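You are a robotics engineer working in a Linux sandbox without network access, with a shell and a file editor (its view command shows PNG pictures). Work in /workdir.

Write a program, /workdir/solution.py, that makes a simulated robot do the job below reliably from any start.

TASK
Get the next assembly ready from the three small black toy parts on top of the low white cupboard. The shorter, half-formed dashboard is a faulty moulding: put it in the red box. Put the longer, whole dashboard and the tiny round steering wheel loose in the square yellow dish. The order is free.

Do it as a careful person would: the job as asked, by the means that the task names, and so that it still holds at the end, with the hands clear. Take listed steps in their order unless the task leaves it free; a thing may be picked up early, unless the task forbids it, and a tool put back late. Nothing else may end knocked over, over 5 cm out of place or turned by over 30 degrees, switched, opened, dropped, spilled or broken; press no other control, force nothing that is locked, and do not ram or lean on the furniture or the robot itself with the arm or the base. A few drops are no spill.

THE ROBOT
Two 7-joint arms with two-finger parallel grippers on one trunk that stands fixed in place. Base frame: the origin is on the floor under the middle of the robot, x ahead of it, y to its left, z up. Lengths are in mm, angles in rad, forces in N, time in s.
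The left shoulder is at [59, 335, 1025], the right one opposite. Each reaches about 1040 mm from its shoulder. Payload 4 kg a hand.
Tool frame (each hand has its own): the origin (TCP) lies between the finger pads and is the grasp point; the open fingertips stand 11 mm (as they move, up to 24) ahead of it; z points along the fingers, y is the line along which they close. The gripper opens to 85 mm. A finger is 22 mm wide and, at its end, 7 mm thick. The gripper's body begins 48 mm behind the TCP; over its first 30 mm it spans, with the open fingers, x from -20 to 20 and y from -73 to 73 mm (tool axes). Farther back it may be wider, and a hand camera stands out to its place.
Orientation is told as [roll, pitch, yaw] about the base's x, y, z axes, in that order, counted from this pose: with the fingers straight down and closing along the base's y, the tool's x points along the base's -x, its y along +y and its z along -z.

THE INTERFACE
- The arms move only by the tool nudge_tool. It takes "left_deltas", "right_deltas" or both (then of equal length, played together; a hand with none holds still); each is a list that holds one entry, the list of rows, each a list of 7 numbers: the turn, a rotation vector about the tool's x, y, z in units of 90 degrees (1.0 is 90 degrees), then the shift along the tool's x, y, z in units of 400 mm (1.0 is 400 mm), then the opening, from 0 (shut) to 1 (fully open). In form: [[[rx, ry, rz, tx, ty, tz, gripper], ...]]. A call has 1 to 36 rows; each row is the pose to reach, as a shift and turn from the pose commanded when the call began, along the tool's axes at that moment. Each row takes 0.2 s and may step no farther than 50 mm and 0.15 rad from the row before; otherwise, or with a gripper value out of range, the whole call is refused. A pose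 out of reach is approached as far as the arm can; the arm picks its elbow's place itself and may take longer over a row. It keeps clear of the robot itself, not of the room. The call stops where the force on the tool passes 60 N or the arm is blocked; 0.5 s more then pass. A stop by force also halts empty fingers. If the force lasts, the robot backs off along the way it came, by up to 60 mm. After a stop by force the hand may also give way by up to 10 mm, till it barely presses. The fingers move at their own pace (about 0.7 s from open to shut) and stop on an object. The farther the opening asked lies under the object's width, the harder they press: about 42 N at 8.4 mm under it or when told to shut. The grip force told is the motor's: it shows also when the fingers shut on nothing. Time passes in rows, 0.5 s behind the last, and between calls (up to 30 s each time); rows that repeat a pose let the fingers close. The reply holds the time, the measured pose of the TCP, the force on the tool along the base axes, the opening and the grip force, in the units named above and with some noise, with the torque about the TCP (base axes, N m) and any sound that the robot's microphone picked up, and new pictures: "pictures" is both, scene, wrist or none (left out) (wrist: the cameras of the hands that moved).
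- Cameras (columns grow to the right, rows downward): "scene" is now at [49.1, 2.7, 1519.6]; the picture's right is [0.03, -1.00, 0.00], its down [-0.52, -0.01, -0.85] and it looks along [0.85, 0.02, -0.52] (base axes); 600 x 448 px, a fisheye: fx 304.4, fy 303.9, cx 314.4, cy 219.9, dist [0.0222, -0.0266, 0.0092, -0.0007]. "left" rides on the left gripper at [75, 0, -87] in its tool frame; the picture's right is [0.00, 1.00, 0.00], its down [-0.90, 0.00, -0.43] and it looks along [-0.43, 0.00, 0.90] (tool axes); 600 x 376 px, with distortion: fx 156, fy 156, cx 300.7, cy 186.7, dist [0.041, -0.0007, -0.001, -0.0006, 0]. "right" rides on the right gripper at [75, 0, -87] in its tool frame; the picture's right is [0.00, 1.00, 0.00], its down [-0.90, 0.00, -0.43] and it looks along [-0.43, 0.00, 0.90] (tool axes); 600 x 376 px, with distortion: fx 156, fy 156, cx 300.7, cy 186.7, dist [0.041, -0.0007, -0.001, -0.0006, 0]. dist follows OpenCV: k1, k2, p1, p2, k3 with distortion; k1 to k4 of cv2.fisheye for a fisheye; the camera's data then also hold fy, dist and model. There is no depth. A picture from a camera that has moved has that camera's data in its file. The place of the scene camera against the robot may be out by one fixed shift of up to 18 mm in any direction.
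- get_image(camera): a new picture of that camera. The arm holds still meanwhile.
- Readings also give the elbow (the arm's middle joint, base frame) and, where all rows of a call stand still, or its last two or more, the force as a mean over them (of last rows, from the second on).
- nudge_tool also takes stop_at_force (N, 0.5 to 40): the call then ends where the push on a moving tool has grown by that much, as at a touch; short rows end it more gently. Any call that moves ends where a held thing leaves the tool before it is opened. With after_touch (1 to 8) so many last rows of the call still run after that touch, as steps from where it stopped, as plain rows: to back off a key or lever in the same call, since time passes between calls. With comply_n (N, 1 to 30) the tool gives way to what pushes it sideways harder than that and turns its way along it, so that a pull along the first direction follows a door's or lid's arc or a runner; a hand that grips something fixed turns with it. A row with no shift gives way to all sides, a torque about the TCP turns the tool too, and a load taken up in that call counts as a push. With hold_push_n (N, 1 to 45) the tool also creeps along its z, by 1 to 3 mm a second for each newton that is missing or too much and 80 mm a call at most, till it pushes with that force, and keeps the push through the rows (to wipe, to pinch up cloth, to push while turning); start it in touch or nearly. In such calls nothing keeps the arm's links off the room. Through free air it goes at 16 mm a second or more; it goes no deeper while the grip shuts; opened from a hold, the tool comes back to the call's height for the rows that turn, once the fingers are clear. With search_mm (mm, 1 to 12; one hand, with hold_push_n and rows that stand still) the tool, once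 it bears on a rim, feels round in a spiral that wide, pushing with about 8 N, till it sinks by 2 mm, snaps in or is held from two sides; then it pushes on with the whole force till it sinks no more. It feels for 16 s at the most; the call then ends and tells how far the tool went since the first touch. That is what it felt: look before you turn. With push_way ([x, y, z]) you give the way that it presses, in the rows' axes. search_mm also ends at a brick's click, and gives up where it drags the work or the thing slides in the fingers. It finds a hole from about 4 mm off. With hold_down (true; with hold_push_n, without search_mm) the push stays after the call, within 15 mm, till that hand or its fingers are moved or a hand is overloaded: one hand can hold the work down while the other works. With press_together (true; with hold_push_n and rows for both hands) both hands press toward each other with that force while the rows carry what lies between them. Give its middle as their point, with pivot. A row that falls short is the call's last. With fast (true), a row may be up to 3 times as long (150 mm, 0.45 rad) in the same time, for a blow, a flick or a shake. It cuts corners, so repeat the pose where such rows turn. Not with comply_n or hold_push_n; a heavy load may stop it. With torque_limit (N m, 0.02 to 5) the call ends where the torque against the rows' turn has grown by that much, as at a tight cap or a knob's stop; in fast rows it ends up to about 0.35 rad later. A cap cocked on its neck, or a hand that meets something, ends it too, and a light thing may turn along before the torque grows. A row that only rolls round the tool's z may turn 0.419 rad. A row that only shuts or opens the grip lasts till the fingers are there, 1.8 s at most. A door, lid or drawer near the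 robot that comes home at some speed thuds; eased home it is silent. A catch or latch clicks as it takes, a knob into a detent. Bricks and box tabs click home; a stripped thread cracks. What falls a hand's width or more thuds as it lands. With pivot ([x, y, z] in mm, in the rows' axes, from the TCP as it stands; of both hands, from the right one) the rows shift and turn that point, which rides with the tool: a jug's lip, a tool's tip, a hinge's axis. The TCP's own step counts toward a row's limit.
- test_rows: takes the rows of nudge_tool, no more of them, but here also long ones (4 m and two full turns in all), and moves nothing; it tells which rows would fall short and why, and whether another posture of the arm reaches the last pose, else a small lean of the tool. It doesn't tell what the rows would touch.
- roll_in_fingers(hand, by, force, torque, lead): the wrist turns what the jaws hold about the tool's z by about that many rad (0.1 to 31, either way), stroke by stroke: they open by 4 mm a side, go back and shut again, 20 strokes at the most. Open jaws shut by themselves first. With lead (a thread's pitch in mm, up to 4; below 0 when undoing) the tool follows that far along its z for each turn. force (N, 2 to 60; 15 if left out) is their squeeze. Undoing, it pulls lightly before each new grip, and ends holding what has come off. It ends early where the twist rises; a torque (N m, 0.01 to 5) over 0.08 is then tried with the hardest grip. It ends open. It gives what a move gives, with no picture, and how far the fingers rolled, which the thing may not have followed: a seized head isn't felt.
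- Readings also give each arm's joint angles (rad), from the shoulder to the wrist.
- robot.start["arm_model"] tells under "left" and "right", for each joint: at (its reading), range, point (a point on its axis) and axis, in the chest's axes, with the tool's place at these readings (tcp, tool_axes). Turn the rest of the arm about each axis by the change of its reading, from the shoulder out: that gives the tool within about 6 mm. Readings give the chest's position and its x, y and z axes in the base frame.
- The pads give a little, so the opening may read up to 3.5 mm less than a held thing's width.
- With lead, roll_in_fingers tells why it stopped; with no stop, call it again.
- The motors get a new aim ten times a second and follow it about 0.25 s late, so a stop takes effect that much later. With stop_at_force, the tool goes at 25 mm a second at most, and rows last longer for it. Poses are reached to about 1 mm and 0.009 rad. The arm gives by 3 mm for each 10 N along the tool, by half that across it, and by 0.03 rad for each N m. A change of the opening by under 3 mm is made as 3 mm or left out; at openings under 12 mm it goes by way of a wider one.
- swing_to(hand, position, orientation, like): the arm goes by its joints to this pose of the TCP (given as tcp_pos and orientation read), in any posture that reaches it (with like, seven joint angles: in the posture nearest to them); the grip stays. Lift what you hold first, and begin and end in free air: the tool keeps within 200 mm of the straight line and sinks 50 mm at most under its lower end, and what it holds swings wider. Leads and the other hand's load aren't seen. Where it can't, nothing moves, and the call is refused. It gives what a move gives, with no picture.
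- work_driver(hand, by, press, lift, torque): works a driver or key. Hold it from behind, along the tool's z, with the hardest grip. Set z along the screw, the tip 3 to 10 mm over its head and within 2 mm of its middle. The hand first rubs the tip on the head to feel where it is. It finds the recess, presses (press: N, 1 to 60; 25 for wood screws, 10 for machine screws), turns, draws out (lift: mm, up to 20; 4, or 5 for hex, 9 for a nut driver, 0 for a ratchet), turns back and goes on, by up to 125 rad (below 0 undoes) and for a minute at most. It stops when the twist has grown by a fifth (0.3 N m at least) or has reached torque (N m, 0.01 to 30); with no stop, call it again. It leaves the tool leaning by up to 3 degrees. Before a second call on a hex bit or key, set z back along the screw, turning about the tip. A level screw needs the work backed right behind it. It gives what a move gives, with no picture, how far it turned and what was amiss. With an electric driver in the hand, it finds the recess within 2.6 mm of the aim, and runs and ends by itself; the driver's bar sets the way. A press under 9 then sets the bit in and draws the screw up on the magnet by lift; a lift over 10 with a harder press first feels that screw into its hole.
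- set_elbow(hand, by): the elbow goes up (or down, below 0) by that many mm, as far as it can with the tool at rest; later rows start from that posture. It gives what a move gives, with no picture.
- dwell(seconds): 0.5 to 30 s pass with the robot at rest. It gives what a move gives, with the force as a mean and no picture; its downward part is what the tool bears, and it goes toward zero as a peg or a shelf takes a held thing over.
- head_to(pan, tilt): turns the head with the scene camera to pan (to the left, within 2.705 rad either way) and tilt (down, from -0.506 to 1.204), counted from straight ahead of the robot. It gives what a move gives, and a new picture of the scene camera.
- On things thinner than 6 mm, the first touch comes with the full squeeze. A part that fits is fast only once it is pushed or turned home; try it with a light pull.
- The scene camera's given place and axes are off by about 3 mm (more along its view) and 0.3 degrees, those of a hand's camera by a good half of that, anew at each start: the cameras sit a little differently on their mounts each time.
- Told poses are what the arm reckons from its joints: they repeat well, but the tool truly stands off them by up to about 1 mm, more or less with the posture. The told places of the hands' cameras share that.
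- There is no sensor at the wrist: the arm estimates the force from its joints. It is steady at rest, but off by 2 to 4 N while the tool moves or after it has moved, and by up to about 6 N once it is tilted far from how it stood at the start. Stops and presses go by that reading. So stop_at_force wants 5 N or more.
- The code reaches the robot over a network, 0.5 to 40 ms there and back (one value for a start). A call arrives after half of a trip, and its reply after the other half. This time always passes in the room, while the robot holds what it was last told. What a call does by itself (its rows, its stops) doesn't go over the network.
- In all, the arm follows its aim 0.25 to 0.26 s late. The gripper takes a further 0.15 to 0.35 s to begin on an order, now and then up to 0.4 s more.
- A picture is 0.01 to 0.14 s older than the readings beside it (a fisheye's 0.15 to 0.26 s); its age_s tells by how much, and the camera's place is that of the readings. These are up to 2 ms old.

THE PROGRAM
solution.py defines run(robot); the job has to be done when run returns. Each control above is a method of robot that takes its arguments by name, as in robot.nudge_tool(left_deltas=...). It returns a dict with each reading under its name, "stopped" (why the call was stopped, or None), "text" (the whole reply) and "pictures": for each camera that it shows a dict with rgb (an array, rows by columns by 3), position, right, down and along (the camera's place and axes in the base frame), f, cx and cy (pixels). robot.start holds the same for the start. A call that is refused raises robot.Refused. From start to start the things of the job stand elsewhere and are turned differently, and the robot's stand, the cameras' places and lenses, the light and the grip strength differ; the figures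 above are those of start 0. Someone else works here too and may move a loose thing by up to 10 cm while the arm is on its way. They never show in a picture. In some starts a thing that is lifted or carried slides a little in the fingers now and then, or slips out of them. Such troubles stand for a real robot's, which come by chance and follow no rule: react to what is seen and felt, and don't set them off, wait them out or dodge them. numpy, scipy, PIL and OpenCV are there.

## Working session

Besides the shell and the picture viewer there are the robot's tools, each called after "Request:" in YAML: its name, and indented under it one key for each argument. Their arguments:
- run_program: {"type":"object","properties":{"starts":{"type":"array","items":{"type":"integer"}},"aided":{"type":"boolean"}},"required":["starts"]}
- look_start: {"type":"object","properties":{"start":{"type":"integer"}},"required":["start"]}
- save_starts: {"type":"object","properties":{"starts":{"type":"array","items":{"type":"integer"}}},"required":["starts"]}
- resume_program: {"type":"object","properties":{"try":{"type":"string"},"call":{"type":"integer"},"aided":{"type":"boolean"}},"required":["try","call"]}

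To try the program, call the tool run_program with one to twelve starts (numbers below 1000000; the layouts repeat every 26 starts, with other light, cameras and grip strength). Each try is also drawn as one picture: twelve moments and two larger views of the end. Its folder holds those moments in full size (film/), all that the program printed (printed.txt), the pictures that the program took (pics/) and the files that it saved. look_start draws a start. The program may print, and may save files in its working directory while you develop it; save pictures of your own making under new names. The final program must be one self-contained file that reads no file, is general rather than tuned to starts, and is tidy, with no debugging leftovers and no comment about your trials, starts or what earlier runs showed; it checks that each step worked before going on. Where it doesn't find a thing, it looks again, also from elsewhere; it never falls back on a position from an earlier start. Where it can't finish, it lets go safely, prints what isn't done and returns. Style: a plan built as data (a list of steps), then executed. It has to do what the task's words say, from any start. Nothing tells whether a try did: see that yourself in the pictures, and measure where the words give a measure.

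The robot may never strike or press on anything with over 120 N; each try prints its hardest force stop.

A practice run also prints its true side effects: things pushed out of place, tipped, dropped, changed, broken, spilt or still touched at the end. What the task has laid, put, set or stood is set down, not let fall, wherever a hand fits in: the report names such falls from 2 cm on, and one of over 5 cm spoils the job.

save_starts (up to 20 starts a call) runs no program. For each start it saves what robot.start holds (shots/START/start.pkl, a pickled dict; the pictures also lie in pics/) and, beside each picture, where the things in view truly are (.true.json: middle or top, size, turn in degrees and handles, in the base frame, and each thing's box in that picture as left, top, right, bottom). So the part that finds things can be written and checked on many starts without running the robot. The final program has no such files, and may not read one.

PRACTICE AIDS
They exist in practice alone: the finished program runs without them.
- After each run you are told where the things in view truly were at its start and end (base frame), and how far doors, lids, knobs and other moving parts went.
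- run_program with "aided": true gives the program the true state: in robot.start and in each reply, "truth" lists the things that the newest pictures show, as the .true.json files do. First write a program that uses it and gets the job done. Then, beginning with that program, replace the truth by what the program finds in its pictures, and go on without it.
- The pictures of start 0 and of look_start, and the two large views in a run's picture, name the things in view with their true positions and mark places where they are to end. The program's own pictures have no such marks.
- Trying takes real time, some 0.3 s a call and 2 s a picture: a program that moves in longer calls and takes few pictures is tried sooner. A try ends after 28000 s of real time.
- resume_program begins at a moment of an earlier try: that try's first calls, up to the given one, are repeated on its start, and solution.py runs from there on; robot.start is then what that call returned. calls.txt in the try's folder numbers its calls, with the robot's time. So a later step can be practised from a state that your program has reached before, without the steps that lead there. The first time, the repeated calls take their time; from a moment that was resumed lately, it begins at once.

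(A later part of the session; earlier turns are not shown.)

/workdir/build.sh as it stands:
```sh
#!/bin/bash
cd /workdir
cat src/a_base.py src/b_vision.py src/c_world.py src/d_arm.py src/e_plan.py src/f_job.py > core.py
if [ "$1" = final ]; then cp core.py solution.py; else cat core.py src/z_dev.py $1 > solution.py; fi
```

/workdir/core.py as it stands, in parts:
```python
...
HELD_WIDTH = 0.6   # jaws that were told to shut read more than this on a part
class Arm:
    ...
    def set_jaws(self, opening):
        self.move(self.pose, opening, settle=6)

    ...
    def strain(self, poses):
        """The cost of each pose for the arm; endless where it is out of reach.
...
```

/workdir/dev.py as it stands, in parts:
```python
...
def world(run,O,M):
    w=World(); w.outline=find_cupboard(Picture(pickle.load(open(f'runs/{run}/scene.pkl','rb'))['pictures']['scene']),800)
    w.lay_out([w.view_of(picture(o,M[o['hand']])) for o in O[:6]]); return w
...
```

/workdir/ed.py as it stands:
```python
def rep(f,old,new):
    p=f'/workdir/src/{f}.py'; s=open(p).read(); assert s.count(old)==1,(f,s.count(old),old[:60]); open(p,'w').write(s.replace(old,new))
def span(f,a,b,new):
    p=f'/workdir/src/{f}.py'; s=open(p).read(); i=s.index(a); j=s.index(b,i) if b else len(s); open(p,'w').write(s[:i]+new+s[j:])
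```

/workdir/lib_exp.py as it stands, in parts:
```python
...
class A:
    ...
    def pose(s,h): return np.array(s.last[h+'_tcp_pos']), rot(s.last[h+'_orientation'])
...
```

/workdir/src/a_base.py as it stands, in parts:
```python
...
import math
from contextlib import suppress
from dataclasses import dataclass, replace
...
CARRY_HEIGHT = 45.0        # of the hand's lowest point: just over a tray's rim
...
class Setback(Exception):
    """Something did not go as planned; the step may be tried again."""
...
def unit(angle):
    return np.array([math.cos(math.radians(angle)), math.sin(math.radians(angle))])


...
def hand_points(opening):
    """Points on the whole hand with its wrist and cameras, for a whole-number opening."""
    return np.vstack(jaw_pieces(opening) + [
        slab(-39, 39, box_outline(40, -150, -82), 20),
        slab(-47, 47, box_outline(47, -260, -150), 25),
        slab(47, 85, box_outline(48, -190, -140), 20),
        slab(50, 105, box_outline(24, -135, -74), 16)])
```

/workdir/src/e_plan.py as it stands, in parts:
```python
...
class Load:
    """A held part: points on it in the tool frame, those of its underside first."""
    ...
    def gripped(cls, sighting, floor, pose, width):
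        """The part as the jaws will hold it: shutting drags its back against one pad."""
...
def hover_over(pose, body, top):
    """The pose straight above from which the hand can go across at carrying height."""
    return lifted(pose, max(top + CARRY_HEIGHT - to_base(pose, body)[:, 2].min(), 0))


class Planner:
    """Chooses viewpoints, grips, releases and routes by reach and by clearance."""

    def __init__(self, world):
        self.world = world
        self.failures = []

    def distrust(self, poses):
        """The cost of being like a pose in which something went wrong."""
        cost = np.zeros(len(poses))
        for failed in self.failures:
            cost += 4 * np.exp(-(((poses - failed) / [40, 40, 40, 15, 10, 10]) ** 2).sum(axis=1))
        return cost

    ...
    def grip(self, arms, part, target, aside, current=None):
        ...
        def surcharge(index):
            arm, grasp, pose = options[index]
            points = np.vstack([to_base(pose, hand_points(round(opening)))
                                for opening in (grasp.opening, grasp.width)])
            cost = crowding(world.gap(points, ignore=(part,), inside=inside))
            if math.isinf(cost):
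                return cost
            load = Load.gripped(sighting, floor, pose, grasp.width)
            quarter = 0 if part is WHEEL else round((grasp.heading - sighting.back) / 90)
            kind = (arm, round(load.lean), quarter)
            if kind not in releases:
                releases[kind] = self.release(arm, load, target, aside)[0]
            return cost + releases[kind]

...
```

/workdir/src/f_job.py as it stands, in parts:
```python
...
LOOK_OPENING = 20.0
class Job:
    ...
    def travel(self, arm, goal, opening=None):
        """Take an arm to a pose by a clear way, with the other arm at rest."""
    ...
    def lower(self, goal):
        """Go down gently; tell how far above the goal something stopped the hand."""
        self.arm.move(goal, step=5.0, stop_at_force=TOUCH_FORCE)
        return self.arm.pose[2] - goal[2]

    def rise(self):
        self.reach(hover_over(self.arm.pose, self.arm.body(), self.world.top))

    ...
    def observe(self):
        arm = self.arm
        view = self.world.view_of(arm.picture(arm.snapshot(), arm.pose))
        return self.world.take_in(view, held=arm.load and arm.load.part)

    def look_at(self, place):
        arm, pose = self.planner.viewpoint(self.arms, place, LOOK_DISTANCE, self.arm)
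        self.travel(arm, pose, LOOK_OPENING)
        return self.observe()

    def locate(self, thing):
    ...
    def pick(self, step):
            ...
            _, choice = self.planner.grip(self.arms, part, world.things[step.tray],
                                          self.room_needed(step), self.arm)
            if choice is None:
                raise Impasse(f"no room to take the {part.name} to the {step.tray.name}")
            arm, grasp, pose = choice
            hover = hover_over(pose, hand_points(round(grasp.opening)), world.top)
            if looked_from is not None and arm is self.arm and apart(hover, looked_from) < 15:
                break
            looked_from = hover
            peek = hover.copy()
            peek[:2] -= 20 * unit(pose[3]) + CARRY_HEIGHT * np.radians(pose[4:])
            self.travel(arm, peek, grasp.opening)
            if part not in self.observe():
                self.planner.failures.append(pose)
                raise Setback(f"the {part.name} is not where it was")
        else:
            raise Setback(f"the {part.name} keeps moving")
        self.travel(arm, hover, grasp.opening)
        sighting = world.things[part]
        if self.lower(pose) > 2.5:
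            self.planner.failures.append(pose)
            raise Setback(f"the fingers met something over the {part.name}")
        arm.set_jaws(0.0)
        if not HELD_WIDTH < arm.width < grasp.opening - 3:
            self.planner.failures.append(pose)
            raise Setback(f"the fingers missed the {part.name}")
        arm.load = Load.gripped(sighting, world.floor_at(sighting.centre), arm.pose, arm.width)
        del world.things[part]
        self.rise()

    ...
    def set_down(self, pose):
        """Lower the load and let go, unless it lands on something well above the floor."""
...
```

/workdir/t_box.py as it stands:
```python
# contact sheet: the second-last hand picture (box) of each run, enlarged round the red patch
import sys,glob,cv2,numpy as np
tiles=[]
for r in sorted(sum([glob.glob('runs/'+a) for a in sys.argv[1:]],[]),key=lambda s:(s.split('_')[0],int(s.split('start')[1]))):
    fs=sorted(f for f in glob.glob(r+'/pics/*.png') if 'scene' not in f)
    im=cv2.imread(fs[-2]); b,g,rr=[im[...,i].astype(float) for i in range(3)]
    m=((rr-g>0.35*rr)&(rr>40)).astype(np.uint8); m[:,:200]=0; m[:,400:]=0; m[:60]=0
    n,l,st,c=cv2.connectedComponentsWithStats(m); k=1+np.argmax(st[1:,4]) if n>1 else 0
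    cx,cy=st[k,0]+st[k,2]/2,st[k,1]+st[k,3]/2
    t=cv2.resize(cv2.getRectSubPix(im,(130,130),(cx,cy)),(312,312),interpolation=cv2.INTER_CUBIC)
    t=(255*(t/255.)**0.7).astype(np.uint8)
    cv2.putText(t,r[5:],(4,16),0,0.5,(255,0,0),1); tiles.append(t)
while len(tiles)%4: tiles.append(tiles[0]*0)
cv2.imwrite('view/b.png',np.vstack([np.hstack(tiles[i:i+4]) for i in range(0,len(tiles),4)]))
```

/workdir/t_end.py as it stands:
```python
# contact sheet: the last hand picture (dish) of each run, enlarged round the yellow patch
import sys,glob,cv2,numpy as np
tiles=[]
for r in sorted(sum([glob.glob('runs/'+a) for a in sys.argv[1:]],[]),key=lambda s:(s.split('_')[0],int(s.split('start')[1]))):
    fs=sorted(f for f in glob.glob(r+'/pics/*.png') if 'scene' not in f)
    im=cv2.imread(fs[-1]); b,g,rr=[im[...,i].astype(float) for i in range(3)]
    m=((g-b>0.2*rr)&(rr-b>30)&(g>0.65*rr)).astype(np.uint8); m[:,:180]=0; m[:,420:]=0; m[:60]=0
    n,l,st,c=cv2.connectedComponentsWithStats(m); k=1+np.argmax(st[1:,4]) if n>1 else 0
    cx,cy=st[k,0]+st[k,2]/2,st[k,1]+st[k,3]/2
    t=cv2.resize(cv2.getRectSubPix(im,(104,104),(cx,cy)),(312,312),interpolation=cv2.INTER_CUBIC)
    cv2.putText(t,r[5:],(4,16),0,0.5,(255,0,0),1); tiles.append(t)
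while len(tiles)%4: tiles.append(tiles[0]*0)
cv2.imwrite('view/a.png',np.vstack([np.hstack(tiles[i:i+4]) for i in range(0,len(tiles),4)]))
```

```bash
cd /workdir && sed -n 28,90p runs/019_start2604/log.txt | cut -c1-220
```

```text
NOROUTE right [638, -193, 910, -41, 4, -3] -> [682, -172, 870, -90, 0, -40] strain 0.6426183472008137 inf gaps [16.4, 34.6] load False
  mv r [638, -193, 910, -41, 4, -3] err [0.0, 0.0, 0.1] 0.0 w 20.4 F [1, 0, -2] q6 1.148 el [340, -270, 1333] 
  mv r [639, -194, 911, -41, 4, -3] err [0.2, -0.2, -0.2] 0.7 w 20.4 F [1, 0, -2] q6 1.168 el [342, -270, 1331] 
see 7 | half [734, -19] 90.0 e[1.6, 3.9] | stee [682, -231] None e[1.8, -1.3] | red  [905, 4] 69 e[1.7, 0.0]
grip steering wheel 6.9 ('right', 24, 11, [682, -223, 827, -90, 0, -40]) 0.9s
NOROUTE right [639, -194, 911, -41, 3, -3] -> [682, -172, 870, -90, 0, -40] strain 0.6489667322129629 inf gaps [16.0, 34.6] load False
  mv r [639, -194, 911, -41, 3, -3] err [0.0, 0.0, 0.1] 0.1 w 20.4 F [1, 0, -2] q6 1.168 el [342, -270, 1331] 
  mv r [639, -194, 911, -41, 4, -3] err [0.1, -0.1, 0.0] 0.4 w 20.4 F [2, 1, -2] q6 1.159 el [341, -268, 1332] 
see 8 | half [734, -19] 90.0 e[1.6, 3.9] | stee [682, -231] None e[1.8, -1.3] | red  [905, 4] 69 e[1.7, 0.0]
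grip steering wheel 6.9 ('right', 24, 11, [682, -223, 827, -90, 0, -40]) 0.9s
NOROUTE right [639, -194, 911, -41, 4, -4] -> [682, -172, 870, -90, 0, -40] strain 0.6539655548483483 inf gaps [16.1, 34.6] load False
  mv r [639, -194, 911, -41, 4, -4] err [0.0, 0.1, -0.1] 0.0 w 20.4 F [2, 1, -2] q6 1.159 el [341, -268, 1332] 
  mv r [639, -194, 911, -41, 4, -3] err [0.0, -0.1, 0.1] 0.6 w 20.4 F [2, 2, -2] q6 1.152 el [340, -270, 1333] 
see 9 | half [734, -19] 90.0 e[1.6, 3.9] | stee [682, -231] None e[1.8, -1.3] | red  [905, 4] 69 e[1.7, 0.0]
grip steering wheel 6.9 ('right', 24, 11, [682, -223, 827, -90, 0, -40]) 0.9s
NOROUTE right [639, -194, 911, -41, 4, -3] -> [682, -172, 870, -90, 0, -40] strain 0.6379438168549562 inf gaps [15.9, 34.6] load False
  mv r [639, -194, 911, -41, 4, -3] err [0.1, 0.0, -0.1] 0.0 w 20.4 F [2, 2, -2] q6 1.152 el [340, -270, 1333] 
  mv r [639, -194, 911, -41, 4, -3] err [0.0, 0.1, 0.0] 0.5 w 20.4 F [0, 2, -1] q6 1.159 el [341, -268, 1332] 
see 10 | half [734, -19] 90.0 e[1.6, 3.9] | stee [682, -231] None e[2.3, -0.8] | red  [905, 4] 69 e[1.7, 0.0]
grip steering wheel 6.9 ('right', 24, 11, [682, -223, 827, -90, 0, -40]) 0.8s
NOROUTE right [639, -194, 911, -41, 4, -4] -> [682, -171, 870, -90, 0, -40] strain 0.6553643487152707 inf gaps [16.2, 34.9] load False
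  mv r [639, -194, 911, -41, 4, -4] err [0.0, 0.0, 0.1] 0.1 w 20.4 F [0, 2, -1] q6 1.159 el [341, -268, 1332] 
  mv r [598, -128, 901, 21, 14, 5] err [-0.6, -0.2, 0.9] 0.3 w 20.4 F [2, 0, -2] q6 0.75 el [303, -308, 1368] 
see 11 | half [734, -19] 90.0 e[1.6, 3.9] | stee [680, -231] None e[-0.1, -0.5] | whol [641, -112] 358.0 e[4.4, 1.5]
grip whole dashboard 6.1 ('right', 41, 25, [637, -117, 827, 88, 1, 16]) 1.4s
  mv r [636, -150, 869, 88, 1, 16] err [0.2, -0.1, -0.9] 0.3 w 41.1 F [0, 2, -1] q6 1.07 el [394, -412, 1268] 
see 12 | half [731, -21] 94.0 e[-1.4, 2.0] | red  [905, 4] 69 e[1.7, 0.0] | whol [641, -113] 0.0 e[3.6, -0.2]
grip whole dashboard 6.6 ('left', 43, 27, [636, -108, 827, -90, 0, -16]) 1.6s
  mv r [330, -360, 1050, 0, 0, 0] err [0.3, -1.2, 0.0] 0.4 w 41.1 F [0, 2, -1] q6 1.295 el [27, -338, 1444] 
  mv l [636, -75, 869, -90, 0, -16] err [-1.0, -0.8, -0.3] 0.3 w 43.3 F [0, 0, 0] q6 1.178 el [411, 219, 1229] 
see 13 | whol [643, -110] 4.0 e[5.9, 2.9] | stee [680, -228] None e[-0.3, 1.6] | red  [905, 4] 69 e[1.7, 0.0]
grip whole dashboard 5.2 ('left', 45, 29, [639, -104, 827, -86, 1, -16]) 1.1s
  mv l [639, -104, 868, -86, 1, -16] err [-0.2, -0.1, 0.3] 0.4 w 46.2 F [-1, 0, 0] q6 1.197 el [408, 194, 1219] 
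  mv l [639, -104, 827, -86, 1, -16] err [0.0, 0.5, -0.1] 0.4 w 46.2 F [0, 0, 2] q6 1.108 el [415, 194, 1204] 
  mv l [639, -103, 827, -86, 1, -16] err [1.0, -0.8, 3.1] 0.6 w 4.4 F [0, 2, 3] q6 1.105 el [415, 195, 1206] 
  mv l [640, -104, 875, -86, 1, -16] err [-0.4, 0.3, -2.5] 0.2 w 3.7 F [0, 0, 1] q6 1.199 el [407, 195, 1220] 
  mv l [585, 234, 875, -20, 15, -5] err [-1.5, -0.5, 0.9] 0.4 w 3.7 F [0, -1, 0] q6 0.553 el [279, 334, 1384] 
see 14 | yell [600, 238] 33 e[-0.5, -0.4]
  mv l [585, 233, 875, -20, 15, -5] err [0.2, 0.1, -0.5] 0.3 w 3.7 F [0, 0, 0] q6 0.552 el [282, 337, 1382] 
  mv l [585, 233, 833, -20, 15, -5] err [0.3, 0.4, 0.9] 0.4 w 3.7 F [0, -1, 2] q6 0.428 el [306, 332, 1367] 
  mv l [585, 234, 834, -20, 16, -6] err [0.1, 0.2, -1.2] 0.0 w 12.9 F [-1, -1, 0] q6 0.424 el [306, 332, 1366] 
  mv l [585, 234, 871, -20, 16, -6] err [0.5, -0.4, 1.0] 0.0 w 12.9 F [0, 0, -1] q6 0.529 el [283, 336, 1382] 
set_down True
  mv l [544, 232, 901, -12, 15, -3] err [-0.9, -0.1, -0.8] 0.2 w 20.0 F [-1, -1, 0] q6 0.592 el [238, 318, 1406] 
see 15 | yell [601, 237] 33 e[-0.1, -0.7] | whol [590, 224] 68.0 e[-2.3, 4.7]
  mv l [690, 0, 901, -28, 13, -7] err [0.9, 0.1, 0.0] 0.2 w 20.0 F [0, 0, 0] q6 1.035 el [366, 203, 1284] 
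see 16 | half [733, -18] 94.0 e[1.1, 4.7] | stee [680, -228] None e[-0.3, 1.6] | red  [904, 4] 68 e[0.8, -0.3]
grip half-formed dashboard 7.4 ('left', 41, 4, [729, -22, 829, 4, 32, 2]) 1.4s
  mv l [684, -25, 869, 4, 32, 2] err [0.1, -0.3, 0.4] 0.5 w 40.7 F [0, -2, 0] q6 0.627 el [289, 101, 1293] 
see 17 | half [733, -19] 94.0 e[0.8, 4.2] | yell [601, 237] 33 e[-0.1, -0.7] | red  [904, 4] 68 e[0.8, -0.3]
grip half-formed dashboard 7.4 ('left', 41, 4, [729, -22, 829, 4, 32, 2]) 1.4s
  mv l [729, -22, 869, 4, 32, 2] err [-0.5, 0.4, -1.1] 0.5 w 40.7 F [-1, -2, 0] q6 0.686 el [319, 106, 1269] 
  mv l [729, -22, 829, 4, 32, 2] err [0.0, -0.7, 0.4] 0.6 w 40.7 F [-1, -1, -1] q6 0.616 el [326, 95, 1251] 
  mv l [729, -23, 830, 4, 32, 2] err [0.7, -0.1, 2.2] 0.4 w 3.7 F [-1, -2, 2] q6 0.623 el [327, 97, 1251] 
  mv l [730, -23, 877, 4, 32, 2] err [0.1, 0.9, -2.2] 0.3 w 3.7 F [-1, 0, -1] q6 0.709 el [320, 108, 1271] 
  mv l [905, 4, 879, -22, 41, -6] err [-0.4, -0.2, 0.0] 0.7 w 3.7 F [0, -2, -1] q6 0.733 el [424, 170, 1162] 
see 18 | red  [903, 4] 68 e[0.5, 0.4]
  mv l [905, 5, 879, -22, 41, -6] err [-0.1, -0.3, 0.0] 0.5 w 3.7 F [-1, -3, -1] q6 0.716 el [423, 169, 1164] 
  mv l [905, 5, 837, -22, 41, -6] err [-0.1, -0.0, -0.5] 0.2 w 3.7 F [-1, -1, 0] q6 0.651 el [428, 166, 1146] 
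  mv l [905, 5, 837, -22, 41, -6] err [0.0, 0.0, 0.2] 0.0 w 12.9 F [-1, -1, 0] q6 0.651 el [428, 166, 1146] 
  mv l [905, 5, 872, -22, 41, -6] err [0.3, 0.0, 1.6] 0.0 w 12.9 F [-2, -2, 0] q6 0.719 el [424, 169, 1160] 
set_down True
  mv l [842, 25, 886, -21, 28, -11] err [-0.6, 0.3, -0.9] 0.3 w 20.0 F [0, -2, 0] q6 0.852 el [420, 219, 1212] 
```

```bash
cd /workdir && cat ed.py && cat > /tmp/e1.py <<'EOF'
import sys; sys.path.insert(0,'/workdir')
from ed import *
rep('src/a_base.py','from contextlib import suppress','from contextlib import contextmanager, suppress')
rep('src/e_plan.py','''class Planner:
''','''def peek_over(pose, opening, top):
    """The pose just behind the hover over a grip, from which the camera sees the whole part."""
    peek = hover_over(pose, hand_points(round(opening)), top)
    peek[:2] -= 20 * unit(pose[3]) + CARRY_HEIGHT * np.radians(pose[4:])
    return peek


class Planner:
''')
rep('src/e_plan.py','''    def distrust(self, poses):
''','''    @contextmanager
    def trying(self, pose):
        """Any setback in this block counts against the pose."""
        try:
            yield
        except Setback:
            self.failures.append(pose)
            raise

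    def distrust(self, poses):
''')
rep('src/e_plan.py','''            if math.isinf(cost):
                return cost
            load''','''            if math.isinf(cost + arm.strain(peek_over(pose, grasp.opening, world.top))):
                return math.inf
            load''')
rep('src/f_job.py','''        self.travel(arm, pose, LOOK_OPENING)
        return self.observe()
''','''        with self.planner.trying(pose):
            self.travel(arm, pose, LOOK_OPENING)
        return self.observe()
''')
span('src/f_job.py','''            looked_from = hover
''','''        arm.load = Load.gripped(sighting''','''            looked_from = hover
            with self.planner.trying(pose):
                self.travel(arm, peek_over(pose, grasp.opening, world.top), grasp.opening)
                if part not in self.observe():
                    raise Setback(f"the {part.name} is not where it was")
        else:
            raise Setback(f"the {part.name} keeps moving")
        with self.planner.trying(pose):
            self.travel(arm, hover, grasp.opening)
            if self.lower(pose) > 2.5:
                raise Setback(f"the fingers met something over the {part.name}")
            arm.set_jaws(0.0)
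            if not HELD_WIDTH < arm.width < grasp.opening - 3:
                raise Setback(f"the fingers missed the {part.name}")
        sighting = world.things.pop(part)
''')
EOF
python3 /tmp/e1.py; sed -n '/def pick/,/def set_down/p' src/f_job.py
```

```text
def rep(f,old,new):
    p=f'/workdir/src/{f}.py'; s=open(p).read(); assert s.count(old)==1,(f,s.count(old),old[:60]); open(p,'w').write(s.replace(old,new))
def span(f,a,b,new):
    p=f'/workdir/src/{f}.py'; s=open(p).read(); i=s.index(a); j=s.index(b,i) if b else len(s); open(p,'w').write(s[:i]+new+s[j:])
    def pick(self, step):
        """Take the part, after a last look from just behind the pose that takes it."""
        world, part = self.world, step.part
        looked_from = None
        for _ in range(5):
            _, choice = self.planner.grip(self.arms, part, world.things[step.tray],
                                          self.room_needed(step), self.arm)
            if choice is None:
                raise Impasse(f"no room to take the {part.name} to the {step.tray.name}")
            arm, grasp, pose = choice
            hover = hover_over(pose, hand_points(round(grasp.opening)), world.top)
            if looked_from is not None and arm is self.arm and apart(hover, looked_from) < 15:
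                break
            looked_from = hover
            peek = hover.copy()
            peek[:2] -= 20 * unit(pose[3]) + CARRY_HEIGHT * np.radians(pose[4:])
            self.travel(arm, peek, grasp.opening)
            if part not in self.observe():
                self.planner.failures.append(pose)
                raise Setback(f"the {part.name} is not where it was")
        else:
            raise Setback(f"the {part.name} keeps moving")
        self.travel(arm, hover, grasp.opening)
        sighting = world.things[part]
        if self.lower(pose) > 2.5:
            self.planner.failures.append(pose)
            raise Setback(f"the fingers met something over the {part.name}")
        arm.set_jaws(0.0)
        if not HELD_WIDTH < arm.width < grasp.opening - 3:
            self.planner.failures.append(pose)
            raise Setback(f"the fingers missed the {part.name}")
        arm.load = Load.gripped(sighting, world.floor_at(sighting.centre), arm.pose, arm.width)
        del world.things[part]
        self.rise()

    def place(self, step):
        """Carry the load over the tray, see that the tray stays put, and set the load down."""
        world, arm = self.world, self.arm
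        steady, back_off = False, 0
        for _ in range(8):
            tray = world.things[step.tray]
            _, pose = self.planner.release(arm, arm.load, tray, self.room_needed(step))
            if pose is None:
                break
            hover = hover_over(pose, arm.body(), world.top)
            if steady:
                self.travel(arm, hover)
                if self.set_down(pose):
                    return
                steady = False
                continue
            hover[:2] -= back_off * unit(pose[3])
            self.travel(arm, hover)
            if step.tray in self.observe():
                steady = apart(world.things[step.tray].centre, tray.centre) < 7
            else:
                back_off += 30
        raise Setback(f"the {step.part.name} could not be set into the {step.tray.name}")

    def set_down(self, pose):Traceback (most recent call last):
  File "/tmp/e1.py", line 3, in <module>
    rep('src/a_base.py','from contextlib import suppress','from contextlib import contextmanager, suppress')
    ~~~^^^^^^^^^^^^^^^^^^^^^^^^^^^^^^^^^^^^^^^^^^^^^^^^^^^^^^^^^^^^^^^^^^^^^^^^^^^^^^^^^^^^^^^^^^^^^^^^^^^^^
  File "/workdir/ed.py", line 2, in rep
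    p=f'/workdir/src/{f}.py'; s=open(p).read(); assert s.count(old)==1,(f,s.count(old),old[:60]); open(p,'w').write(s.replace(old,new))
                                ~~~~^^^
FileNotFoundError: [Errno 2] No such file or directory: '/workdir/src/src/a_base.py.py'
```

```bash
cd /workdir && sed -i -E "s#'src/([a-z_]+)\.py'#'\1'#" /tmp/e1.py && cat >> /tmp/e1.py <<'EOF'
rep('f_job','''        del world.things[part]
        self.rise()
''','''        self.rise()
''')
rep('f_job','''            if steady:
                self.travel(arm, hover)
                if self.set_down(pose):
                    return
                steady = False
                continue
            hover[:2] -= back_off * unit(pose[3])
            self.travel(arm, hover)
            if step.tray in self.observe():
''','''            if not steady:
                hover[:2] -= back_off * unit(pose[3])
            with self.planner.trying(pose):
                self.travel(arm, hover)
            if steady:
                if self.set_down(pose):
                    return
                steady = False
            elif step.tray in self.observe():
''')
EOF
python3 /tmp/e1.py; sed -n '/def pick/,/def set_down/p' src/f_job.py; cat t_rand.py; cat t_moves.py
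```

```text
    def pick(self, step):
        """Take the part, after a last look from just behind the pose that takes it."""
        world, part = self.world, step.part
        looked_from = None
        for _ in range(5):
            _, choice = self.planner.grip(self.arms, part, world.things[step.tray],
                                          self.room_needed(step), self.arm)
            if choice is None:
                raise Impasse(f"no room to take the {part.name} to the {step.tray.name}")
            arm, grasp, pose = choice
            hover = hover_over(pose, hand_points(round(grasp.opening)), world.top)
            if looked_from is not None and arm is self.arm and apart(hover, looked_from) < 15:
                break
            looked_from = hover
            with self.planner.trying(pose):
                self.travel(arm, peek_over(pose, grasp.opening, world.top), grasp.opening)
                if part not in self.observe():
                    raise Setback(f"the {part.name} is not where it was")
        else:
            raise Setback(f"the {part.name} keeps moving")
        with self.planner.trying(pose):
            self.travel(arm, hover, grasp.opening)
            if self.lower(pose) > 2.5:
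                raise Setback(f"the fingers met something over the {part.name}")
            arm.set_jaws(0.0)
            if not HELD_WIDTH < arm.width < grasp.opening - 3:
                raise Setback(f"the fingers missed the {part.name}")
        sighting = world.things.pop(part)
        arm.load = Load.gripped(sighting, world.floor_at(sighting.centre), arm.pose, arm.width)
        self.rise()

    def place(self, step):
        """Carry the load over the tray, see that the tray stays put, and set the load down."""
        world, arm = self.world, self.arm
        steady, back_off = False, 0
        for _ in range(8):
            tray = world.things[step.tray]
            _, pose = self.planner.release(arm, arm.load, tray, self.room_needed(step))
            if pose is None:
                break
            hover = hover_over(pose, arm.body(), world.top)
            if not steady:
                hover[:2] -= back_off * unit(pose[3])
            with self.planner.trying(pose):
                self.travel(arm, hover)
            if steady:
                if self.set_down(pose):
                    return
                steady = False
            elif step.tray in self.observe():
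                steady = apart(world.things[step.tray].centre, tray.centre) < 7
            else:
                back_off += 30
        raise Setback(f"the {step.part.name} could not be set into the {step.tray.name}")

    def set_down(self, pose):
from t_plan import *
WP=[[586,-115],[716,103],[624,-51],[752,-56],[682,-227],[557,-21],[722,16],[803,82],[598,1],[809,-110],[728,-78],[748,-78],[792,269],[887,44],[753,-86],[790,-251],[604,52],[740,-139],[758,-92],[852,50],[777,175],[777,-60],[720,-39],[605,77],[849,-9],[739,-36]]
def make(seed):
    rng=np.random.default_rng(seed)
    s=int(rng.integers(26)); w=layout(s)
    w.clutter=[Block(w.outline.centre+[44,-278],0.,np.array([160.,116]),130),Block(w.outline.centre+[122,277],10.,np.array([46.,91]),76)]
    p=np.array(WP[s],float); w.things[WHEEL]=sight(WHEEL,p,None)
    th=[BOX,DISH,BOX,DISH,HALF,WHOLE,WHEEL][rng.integers(7)]; old=w.things.pop(th); turn=0
    for _ in range(10000):
        c=old.centre+unit(rng.uniform(0,360))*rng.uniform(40,100)
        new=replace(old,centre=c) if th in TRAYS else sight(th,c,old.back)
        pts=along_outline(new.corners(),8) if th in TRAYS else new.cells
        if w.gap(at_height(pts,800))>5 and w.outline.beyond(pts).max()<-10 and all(new.beyond(w.things[q].centre)>10 for q in PARTS if th in TRAYS): break
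    w.things[th]=new
    return w,f"{seed} L{s} wheel{p.round()} {w.things[WHEEL].back and round(w.things[WHEEL].back)} moved {th.name[:4]} {c.round()} t{turn:.0f} dish{w.things[DISH].centre.round()} box{w.things[BOX].centre.round()}"
if __name__=='__main__':
    bad=0; seeds=eval(sys.argv[1])
    for seed in seeds:
        w,desc=make(seed); ok,line=simulate(w)
        if not ok or len(seeds)<20: bad+=not ok; print(desc,[x for x in line.split('|') if 'NO' in x or len(seeds)<20],flush=True)
    print('bad',bad,'of',len(seeds))
import pickle,glob,sys,numpy as np
for r in sorted(sum([glob.glob('runs/'+a) for a in sys.argv[1:]],[])):
    last={}; prev=None
    for i,f in enumerate(sorted(glob.glob(r+'/obs*.pkl'))):
        o=pickle.load(open(f,'rb'))
        for t in o['truth']:
            n=t['name']; c=np.array(t['centre'][:2])
            if n in last and np.linalg.norm(c-last[n][0])>15 and ('toy' not in n or (not held and 0)):
                print(r[5:],n,last[n][0],'->',c,'yaw',last[n][2],t.get('yaw'),'obs',last[n][1],'->',i,'hand',prev['pose'][:3].round(),o['pose'][:3].round(),'load',o['load'] is not None)
            last[n]=(c,i,t.get('yaw'))
        prev=o; held=o['load'] is not None
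```

```bash
cd /workdir && ./build.sh && cat t_plan.py | head -70 && nproc && (for k in 0 1 2 3; do timeout 560 python3 t_rand.py "range($((k*60)),$((k*60+60)))" > /tmp/rand$k.txt 2>&1 & done; wait; cat /tmp/rand?.txt | cut -c1-220)
```

```text
import json,pickle,time,sys
from core import *
NAMES={WHEEL:'toy steering wheel',HALF:'half-moulded toy dashboard',WHOLE:'bare toy dashboard',BOX:'red reject box',DISH:'yellow weighing dish'}
class R: pass
def shape(part):
    X,Y=np.meshgrid(np.arange(-30,31.),np.arange(-30,31.),indexing='ij')  # X: back, Y: along
    if part is WHEEL: m=X**2+Y**2<=36
    else:
        m=((X<=13)&(X>=13-17*np.sqrt(np.clip(1-(Y/30)**2,0,1)))&(abs(Y)<=27))|((abs(Y)<=4)&(X>=-14)&(X<=14))
        if part is HALF: m&=Y>-8; Y=Y-9
    return np.column_stack([X[m],Y[m]])
def sight(part,c,back):
    cells=shape(part)@frame(back or 0).T+c
    return Sighting(part,cells.mean(0),cells,back)
def layout(s):
    T={}
    for c in ['scene','left','right']:
        for t in json.load(open(f'shots/{s}/pics/000_{c}.true.json'))['things']: T.setdefault(t['name'],t)
    w0=np.array(T[NAMES[WHOLE]]['centre'][:2],float); c=w0+[93,3]
    w=World(); w.outline=Block(c,0.,np.array([210.,400]),0)
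    w.clutter=[Block(c+[45,-275],-3.,np.array([165.,125]),130),Block(c+[110,280],-80.,np.array([95.,45]),76)]
    w.fences=[Block(c+[0,e*575],90.,np.array([100.,210]),1000.) for e in (-1,1)]
    for t in TRAYS: w.things[t]=Block(np.array(T[NAMES[t]]['centre'][:2],float),T[NAMES[t]]['yaw'],np.array([t.length,t.width])/2,t.height)
    w.things[WHOLE]=sight(WHOLE,w0,0); w.things[HALF]=sight(HALF,w0+[95,90],90)
    return w
rb=R(); rb.start=pickle.load(open('shots/0/start.pkl','rb'))
def simulate(w,verbose=True):
    arms=[Arm(rb,'left'),Arm(rb,'right')]; P=Planner(w); line=''; ok=True
    for step in PLAN:
        t0=time.time(); aside=step.part is WHEEL
        cost,ch=P.grip(arms,step.part,w.things[step.tray],aside)
        if ch is None: line+=f' | {step.part.name[:4]} NONE'; ok=False; continue
        arm,g,pose=ch; s=w.things.pop(step.part)
        arm.load=Load.gripped(s,800,pose,g.width); arm.width=g.width
        c2,rp=P.release(arm,arm.load,w.things[step.tray],aside)
        if rp is None: line+=' NOREL'; ok=False; continue
        arm.pose=hover_over(pose,arm.body(),800)
        try: n=len(P.route(arm,hover_over(rp,arm.body(),800)))
        except Setback: n='NOROUTE'; ok=False
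        pts=to_base(rp,arm.load.points); u=pts[:len(pts)//2]
        w.things[step.part]=Sighting(step.part,u[:,:2].mean(0),u[:,:2],0); lr=frame(rp[3]).T@rp[4:]
        line+=f" | {step.part.name[:4]} {arm.hand[0]} w{g.width:.0f} s{pose[3]:.0f} l{arm.load.lean:.0f}>s{rp[3]:.0f} l{lr[0]:.0f} r{lr[1]:.0f} f{u[:,2].mean()-802:.0f} c{cost:.0f}/{c2:.0f} n{n} {time.time()-t0:.1f}s"
        arm.load=None
    return ok,line
if __name__=='__main__':
    rng=np.random.default_rng(0)
    for s in range(26):
        w=layout(s)
        while True:
            p=w.outline.centre+rng.uniform([-170,-150],[50,330])
            if w.gap(at_height([p],800))>25: break
        w.things[WHEEL]=sight(WHEEL,p,None)
        print(s,(p).round(),simulate(w)[1],flush=True)
2
29 L24 wheel[849.  -9.] None moved red  [867. -65.] t0 dish[745. 140.] box[867. -65.] [' stee NONE ']
46 L13 wheel[887.  44.] None moved stee [937.  70.] t0 dish[663. 249.] box[803. -76.] [' stee NONE ']
bad 2 of 60
bad 0 of 60
bad 0 of 60
```

Request:
run_program:
  starts: [2604]
  aided: true

```text
start 2604: the program ran to its end; ended at 157 s after 88 calls; force stops 0; side effects: none; picture: runs/020_start2604/film.png
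truly, at the start (base frame, mm): half-moulded toy dashboard middle [732.0, -23.0, 807.0], turned 0.0 degrees; red reject box middle [903.0, 4.0, 817.0], turned -112.0 degrees; bare toy dashboard middle [637.0, -113.0, 806.0], turned -89.0 degrees; yellow weighing dish middle [601.0, 238.0, 810.0], turned 33.0 degrees; tape dispenser middle [840.0, 170.0, 836.0], turned -80.0 degrees; lot card middle [560.0, 510.0, 761.0], turned -94.0 degrees
truly, at the end (base frame, mm): red reject box middle [903.0, 4.0, 817.0], turned -112.0 degrees; bare toy dashboard middle [585.0, 243.0, 808.0], turned -114.0 degrees; yellow weighing dish middle [601.0, 238.0, 810.0], turned 33.0 degrees; toy steering wheel middle [616.0, 239.0, 805.0], turned 14.0 degrees; lot card middle [560.0, 510.0, 761.0], turned -94.0 degrees
truly, parts that move: right supply cupboard door turns from 0 (shut) to 108 (open) degrees: 0 at the start, 0 to 0 on the way, 0 at the end; left supply cupboard door turns from 0 (shut) to 108 (open) degrees: 0 at the start, 0 to 0 on the way, 0 at the end
Done: every part was seen lying in its place.
clock 156.7 pics 20 elbow [-393, 1142]
```

```bash
cd /workdir && ./build.sh final && md5sum solution.py && awk 'length>100' solution.py | wc -l && python3 -m pyflakes solution.py 2>&1 | head; python3 -c "import ast;ast.parse(open('solution.py').read())" && echo ok
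```

```text
3d665691d4261ffa0cd9185124b9ccb9  solution.py
0
python3.13: No module named pyflakes
ok
```

Request:
run_program:
  starts: [2612,2613,2614,2615,2616,2617,2618,2619,2620,2621,2622,2623]

```text
start 2612: the program ran to its end; ended at 150 s after 81 calls; force stops 0; side effects: none; picture: runs/021_start2612/film.png
truly, at the start (base frame, mm): half-moulded toy dashboard middle [832.0, 27.0, 807.0], turned 0.0 degrees; red reject box middle [897.0, -49.0, 817.0], turned -3.0 degrees; bare toy dashboard middle [737.0, -63.0, 806.0], turned -89.0 degrees; yellow weighing dish middle [810.0, 177.0, 810.0], turned -27.0 degrees
truly, at the end (base frame, mm): half-moulded toy dashboard middle [913.0, -52.0, 809.0], turned 12.0 degrees; red reject box middle [897.0, -49.0, 817.0], turned -3.0 degrees; bare toy dashboard middle [826.0, 171.0, 808.0], turned 25.0 degrees; yellow weighing dish middle [810.0, 177.0, 810.0], turned -27.0 degrees; toy steering wheel middle [790.0, 183.0, 807.0], turned 154.0 degrees
truly, parts that move: left supply cupboard door turns from 0 (shut) to 108 (open) degrees: 0 at the start, 0 to 0 on the way, 0 at the end
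Done: every part was seen lying in its place.

start 2613: the program ran to its end; ended at 140 s after 83 calls; force stops 0; side effects: none; picture: runs/021_start2613/film.png
truly, at the start (base frame, mm): half-moulded toy dashboard middle [782.0, 27.0, 807.0], turned 0.0 degrees; red reject box middle [803.0, -76.0, 817.0], turned 9.0 degrees; bare toy dashboard middle [687.0, -63.0, 806.0], turned -89.0 degrees; yellow weighing dish middle [663.0, 249.0, 810.0], turned 97.0 degrees; parts bin middle [790.0, -300.0, 862.0], turned -93.0 degrees
truly, at the end (base frame, mm): red reject box middle [803.0, -76.0, 817.0], turned 9.0 degrees; bare toy dashboard middle [651.0, 251.0, 808.0], turned -111.0 degrees; yellow weighing dish middle [663.0, 249.0, 810.0], turned 97.0 degrees; toy steering wheel middle [675.0, 237.0, 807.0], turned 14.0 degrees; lot card middle [610.0, 560.0, 761.0], turned -94.0 degrees
truly, parts that move: left supply cupboard door turns from 0 (shut) to 108 (open) degrees: 0 at the start, 0 to 0 on the way, 0 at the end; right supply cupboard door turns from 0 (shut) to 108 (open) degrees: 0 at the start, 0 to 0 on the way, 0 at the end
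Done: every part was seen lying in its place.

start 2614: the program ran to its end; ended at 142 s after 84 calls; force stops 0; side effects: none; picture: runs/021_start2614/film.png
truly, at the start (base frame, mm): half-moulded toy dashboard middle [732.0, -23.0, 807.0], turned 0.0 degrees; red reject box middle [861.0, -42.0, 817.0], turned 64.0 degrees; bare toy dashboard middle [637.0, -113.0, 806.0], turned -89.0 degrees; yellow weighing dish middle [640.0, 124.0, 810.0], turned 68.0 degrees
truly, at the end (base frame, mm): half-moulded toy dashboard middle [869.0, -45.0, 809.0], turned -10.0 degrees; red reject box middle [861.0, -42.0, 817.0], turned 64.0 degrees; bare toy dashboard middle [626.0, 120.0, 808.0], turned -149.0 degrees; yellow weighing dish middle [640.0, 124.0, 810.0], turned 68.0 degrees; toy steering wheel middle [644.0, 144.0, 807.0], turned -67.0 degrees; lot card middle [560.0, 510.0, 761.0], turned -94.0 degrees
truly, parts that move: left supply cupboard door turns from 0 (shut) to 108 (open) degrees: 0 at the start, 0 to 0 on the way, 0 at the end; right supply cupboard door turns from 0 (shut) to 108 (open) degrees: 0 at the start, 0 to 0 on the way, 0 at the end
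Done: every part was seen lying in its place.

start 2615: the program ran to its end; ended at 125 s after 77 calls; force stops 0; side effects: none; picture: runs/021_start2615/film.png
truly, at the start (base frame, mm): half-moulded toy dashboard middle [782.0, -73.0, 807.0], turned 0.0 degrees; red reject box middle [867.0, -202.0, 817.0], turned 123.0 degrees; bare toy dashboard middle [687.0, -163.0, 806.0], turned -89.0 degrees; yellow weighing dish middle [748.0, 47.0, 810.0], turned -76.0 degrees
truly, at the end (base frame, mm): half-moulded toy dashboard middle [872.0, -210.0, 809.0], turned 8.0 degrees; red reject box middle [867.0, -202.0, 817.0], turned 123.0 degrees; bare toy dashboard middle [736.0, 40.0, 808.0], turned -74.0 degrees; yellow weighing dish middle [748.0, 47.0, 810.0], turned -76.0 degrees; lot card middle [610.0, 460.0, 761.0], turned -94.0 degrees
truly, parts that move: left supply cupboard door turns from 0 (shut) to 108 (open) degrees: 0 at the start, 0 to 0 on the way, 0 at the end; right supply cupboard door turns from 0 (shut) to 108 (open) degrees: 0 at the start, 0 to 0 on the way, 0 at the end
Done: every part was seen lying in its place.

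start 2616: the program ran to its end; ended at 134 s after 81 calls; force stops 0; side effects: none; picture: runs/021_start2616/film.png
truly, at the start (base frame, mm): half-moulded toy dashboard middle [732.0, -23.0, 807.0], turned 0.0 degrees; red reject box middle [882.0, -37.0, 817.0], turned -133.0 degrees; bare toy dashboard middle [637.0, -113.0, 806.0], turned -89.0 degrees; yellow weighing dish middle [606.0, 248.0, 810.0], turned -43.0 degrees; tape dispenser middle [840.0, 170.0, 836.0], turned -80.0 degrees; lot card middle [560.0, 510.0, 761.0], turned -94.0 degrees; parts bin middle [740.0, -350.0, 862.0], turned -93.0 degrees
truly, at the end (base frame, mm): half-moulded toy dashboard middle [897.0, -40.0, 809.0], turned 31.0 degrees; red reject box middle [882.0, -37.0, 817.0], turned -133.0 degrees; bare toy dashboard middle [599.0, 237.0, 808.0], turned -43.0 degrees; yellow weighing dish middle [606.0, 248.0, 810.0], turned -43.0 degrees; toy steering wheel middle [606.0, 267.0, 805.0], turned 47.0 degrees; lot card middle [560.0, 510.0, 761.0], turned -94.0 degrees
truly, parts that move: left supply cupboard door turns from 0 (shut) to 108 (open) degrees: 0 at the start, 0 to 0 on the way, 0 at the end; right supply cupboard door turns from 0 (shut) to 108 (open) degrees: 0 at the start, 0 to 0 on the way, 0 at the end
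Done: every part was seen lying in its place.

start 2617: the program ran to its end; ended at 130 s after 78 calls; force stops 0; side effects: none; picture: runs/021_start2617/film.png
truly, at the start (base frame, mm): half-moulded toy dashboard middle [732.0, -73.0, 807.0], turned 0.0 degrees; red reject box middle [894.0, -114.0, 817.0], turned -24.0 degrees; bare toy dashboard middle [637.0, -163.0, 806.0], turned -89.0 degrees; yellow weighing dish middle [617.0, 141.0, 810.0], turned -15.0 degrees
truly, at the end (base frame, mm): half-moulded toy dashboard middle [902.0, -123.0, 809.0], turned -10.0 degrees; red reject box middle [894.0, -114.0, 817.0], turned -24.0 degrees; bare toy dashboard middle [622.0, 147.0, 808.0], turned -13.0 degrees; yellow weighing dish middle [617.0, 141.0, 810.0], turned -15.0 degrees; lot card middle [560.0, 460.0, 761.0], turned -94.0 degrees
truly, parts that move: left supply cupboard door turns from 0 (shut) to 108 (open) degrees: 0 at the start, 0 to 0 on the way, 0 at the end; right supply cupboard door turns from 0 (shut) to 108 (open) degrees: 0 at the start, 0 to 0 on the way, 0 at the end
Done: every part was seen lying in its place.

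start 2618: the program ran to its end; ended at 141 s after 79 calls; force stops 0; side effects: none; picture: runs/021_start2618/film.png
truly, at the start (base frame, mm): half-moulded toy dashboard middle [782.0, 27.0, 807.0], turned 0.0 degrees; red reject box middle [898.0, 6.0, 817.0], turned -80.0 degrees; bare toy dashboard middle [687.0, -63.0, 806.0], turned -89.0 degrees; yellow weighing dish middle [658.0, 250.0, 810.0], turned 18.0 degrees
truly, at the end (base frame, mm): half-moulded toy dashboard middle [907.0, -2.0, 809.0], turned 4.0 degrees; red reject box middle [898.0, 6.0, 817.0], turned -80.0 degrees; bare toy dashboard middle [663.0, 260.0, 808.0], turned -111.0 degrees; yellow weighing dish middle [658.0, 250.0, 810.0], turned 18.0 degrees; lot card middle [610.0, 560.0, 761.0], turned -94.0 degrees
truly, parts that move: left supply cupboard door turns from 0 (shut) to 108 (open) degrees: 0 at the start, 0 to 0 on the way, 0 at the end; right supply cupboard door turns from 0 (shut) to 108 (open) degrees: 0 at the start, 0 to 0 on the way, 0 at the end
Done: every part was seen lying in its place.

start 2619: the program ran to its end; ended at 130 s after 78 calls; force stops 0; side effects: none; picture: runs/021_start2619/film.png
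truly, at the start (base frame, mm): half-moulded toy dashboard middle [832.0, -72.0, 807.0], turned 0.0 degrees; red reject box middle [959.0, -165.0, 817.0], turned -167.0 degrees; bare toy dashboard middle [737.0, -163.0, 806.0], turned -89.0 degrees; yellow weighing dish middle [763.0, 41.0, 810.0], turned 22.0 degrees
truly, at the end (base frame, mm): half-moulded toy dashboard middle [960.0, -178.0, 809.0], turned 15.0 degrees; red reject box middle [959.0, -165.0, 817.0], turned -167.0 degrees; bare toy dashboard middle [742.0, 39.0, 808.0], turned -113.0 degrees; yellow weighing dish middle [763.0, 41.0, 810.0], turned 22.0 degrees; lot card middle [660.0, 460.0, 761.0], turned -94.0 degrees
truly, parts that move: left supply cupboard door turns from 0 (shut) to 108 (open) degrees: 0 at the start, 0 to 0 on the way, 0 at the end; right supply cupboard door turns from 0 (shut) to 108 (open) degrees: 0 at the start, 0 to 0 on the way, 0 at the end
Done: every part was seen lying in its place.

start 2620: the program ran to its end; ended at 138 s after 80 calls; force stops 0; side effects: none; picture: runs/021_start2620/film.png
truly, at the start (base frame, mm): half-moulded toy dashboard middle [832.0, 27.0, 807.0], turned 0.0 degrees; red reject box middle [850.0, -64.0, 817.0], turned 47.0 degrees; bare toy dashboard middle [737.0, -63.0, 806.0], turned -89.0 degrees; yellow weighing dish middle [818.0, 272.0, 810.0], turned 165.0 degrees
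truly, at the end (base frame, mm): half-moulded toy dashboard middle [850.0, -78.0, 809.0], turned -46.0 degrees; red reject box middle [850.0, -64.0, 817.0], turned 47.0 degrees; bare toy dashboard middle [818.0, 266.0, 808.0], turned -53.0 degrees; yellow weighing dish middle [818.0, 272.0, 810.0], turned 165.0 degrees; toy steering wheel middle [797.0, 274.0, 807.0], turned -62.0 degrees
truly, parts that move: left supply cupboard door turns from 0 (shut) to 108 (open) degrees: 0 at the start, 0 to 0 on the way, 0 at the end; right supply cupboard door turns from 0 (shut) to 108 (open) degrees: 0 at the start, 0 to 0 on the way, 0 at the end
Done: every part was seen lying in its place.

start 2621: the program ran to its end; ended at 127 s after 78 calls; force stops 0; side effects: none; picture: runs/021_start2621/film.png
truly, at the start (base frame, mm): half-moulded toy dashboard middle [832.0, -73.0, 807.0], turned 0.0 degrees; red reject box middle [945.0, -58.0, 817.0], turned -179.0 degrees; bare toy dashboard middle [737.0, -163.0, 806.0], turned -89.0 degrees; yellow weighing dish middle [772.0, 61.0, 810.0], turned 11.0 degrees; lot card middle [660.0, 460.0, 761.0], turned -94.0 degrees
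truly, at the end (base frame, mm): half-moulded toy dashboard middle [963.0, -58.0, 809.0], turned 14.0 degrees; red reject box middle [945.0, -58.0, 817.0], turned -179.0 degrees; bare toy dashboard middle [772.0, 65.0, 808.0], turned -126.0 degrees; yellow weighing dish middle [772.0, 61.0, 810.0], turned 11.0 degrees; toy steering wheel middle [751.0, 53.0, 805.0], turned 127.0 degrees; lot card middle [660.0, 460.0, 761.0], turned -94.0 degrees
truly, parts that move: left supply cupboard door turns from 0 (shut) to 108 (open) degrees: 0 at the start, 0 to 0 on the way, 0 at the end; right supply cupboard door turns from 0 (shut) to 108 (open) degrees: 0 at the start, 0 to 0 on the way, 0 at the end
Done: every part was seen lying in its place.

start 2622: the program ran to its end; ended at 136 s after 79 calls; force stops 0; side effects: none; picture: runs/021_start2622/film.png
truly, at the start (base frame, mm): half-moulded toy dashboard middle [782.0, -23.0, 807.0], turned 0.0 degrees; red reject box middle [843.0, -109.0, 817.0], turned -130.0 degrees; bare toy dashboard middle [687.0, -113.0, 806.0], turned -89.0 degrees; yellow weighing dish middle [642.0, 182.0, 810.0], turned -177.0 degrees
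truly, at the end (base frame, mm): half-moulded toy dashboard middle [846.0, -120.0, 809.0], turned 21.0 degrees; red reject box middle [843.0, -109.0, 817.0], turned -130.0 degrees; bare toy dashboard middle [650.0, 189.0, 808.0], turned -125.0 degrees; yellow weighing dish middle [642.0, 182.0, 810.0], turned -177.0 degrees; toy steering wheel middle [624.0, 179.0, 807.0], turned 37.0 degrees; lot card middle [610.0, 510.0, 761.0], turned -94.0 degrees
truly, parts that move: left supply cupboard door turns from 0 (shut) to 108 (open) degrees: 0 at the start, 0 to 0 on the way, 0 at the end; right supply cupboard door turns from 0 (shut) to 108 (open) degrees: 0 at the start, 0 to 0 on the way, 0 at the end
Done: every part was seen lying in its place.

start 2623: the program ran to its end; ended at 137 s after 78 calls; force stops 0; side effects: none; picture: runs/021_start2623/film.png
truly, at the start (base frame, mm): half-moulded toy dashboard middle [782.0, -73.0, 807.0], turned 0.0 degrees; red reject box middle [844.0, -217.0, 817.0], turned 40.0 degrees; bare toy dashboard middle [687.0, -163.0, 806.0], turned -89.0 degrees; yellow weighing dish middle [675.0, 184.0, 810.0], turned -12.0 degrees
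truly, at the end (base frame, mm): half-moulded toy dashboard middle [846.0, -231.0, 809.0], turned 10.0 degrees; red reject box middle [844.0, -217.0, 817.0], turned 40.0 degrees; bare toy dashboard middle [685.0, 183.0, 808.0], turned -119.0 degrees; yellow weighing dish middle [675.0, 184.0, 810.0], turned -12.0 degrees; lot card middle [610.0, 460.0, 761.0], turned -94.0 degrees
truly, parts that move: left supply cupboard door turns from 0 (shut) to 108 (open) degrees: 0 at the start, 0 to 0 on the way, 0 at the end; right supply cupboard door turns from 0 (shut) to 108 (open) degrees: 0 at the start, 0 to 0 on the way, 0 at the end
Done: every part was seen lying in its place.
```

```bash
cd /workdir && python3 t_end.py '021*' && python3 t_box.py '021*' && python3 -c "
import cv2,numpy as np
a=cv2.imread('view/a.png');b=cv2.imread('view/b.png')
cv2.imwrite('view/c.png',cv2.resize(np.hstack([a,b]),None,fx=0.7,fy=0.7,interpolation=cv2.INTER_AREA))"
```

```text
(no output)
```

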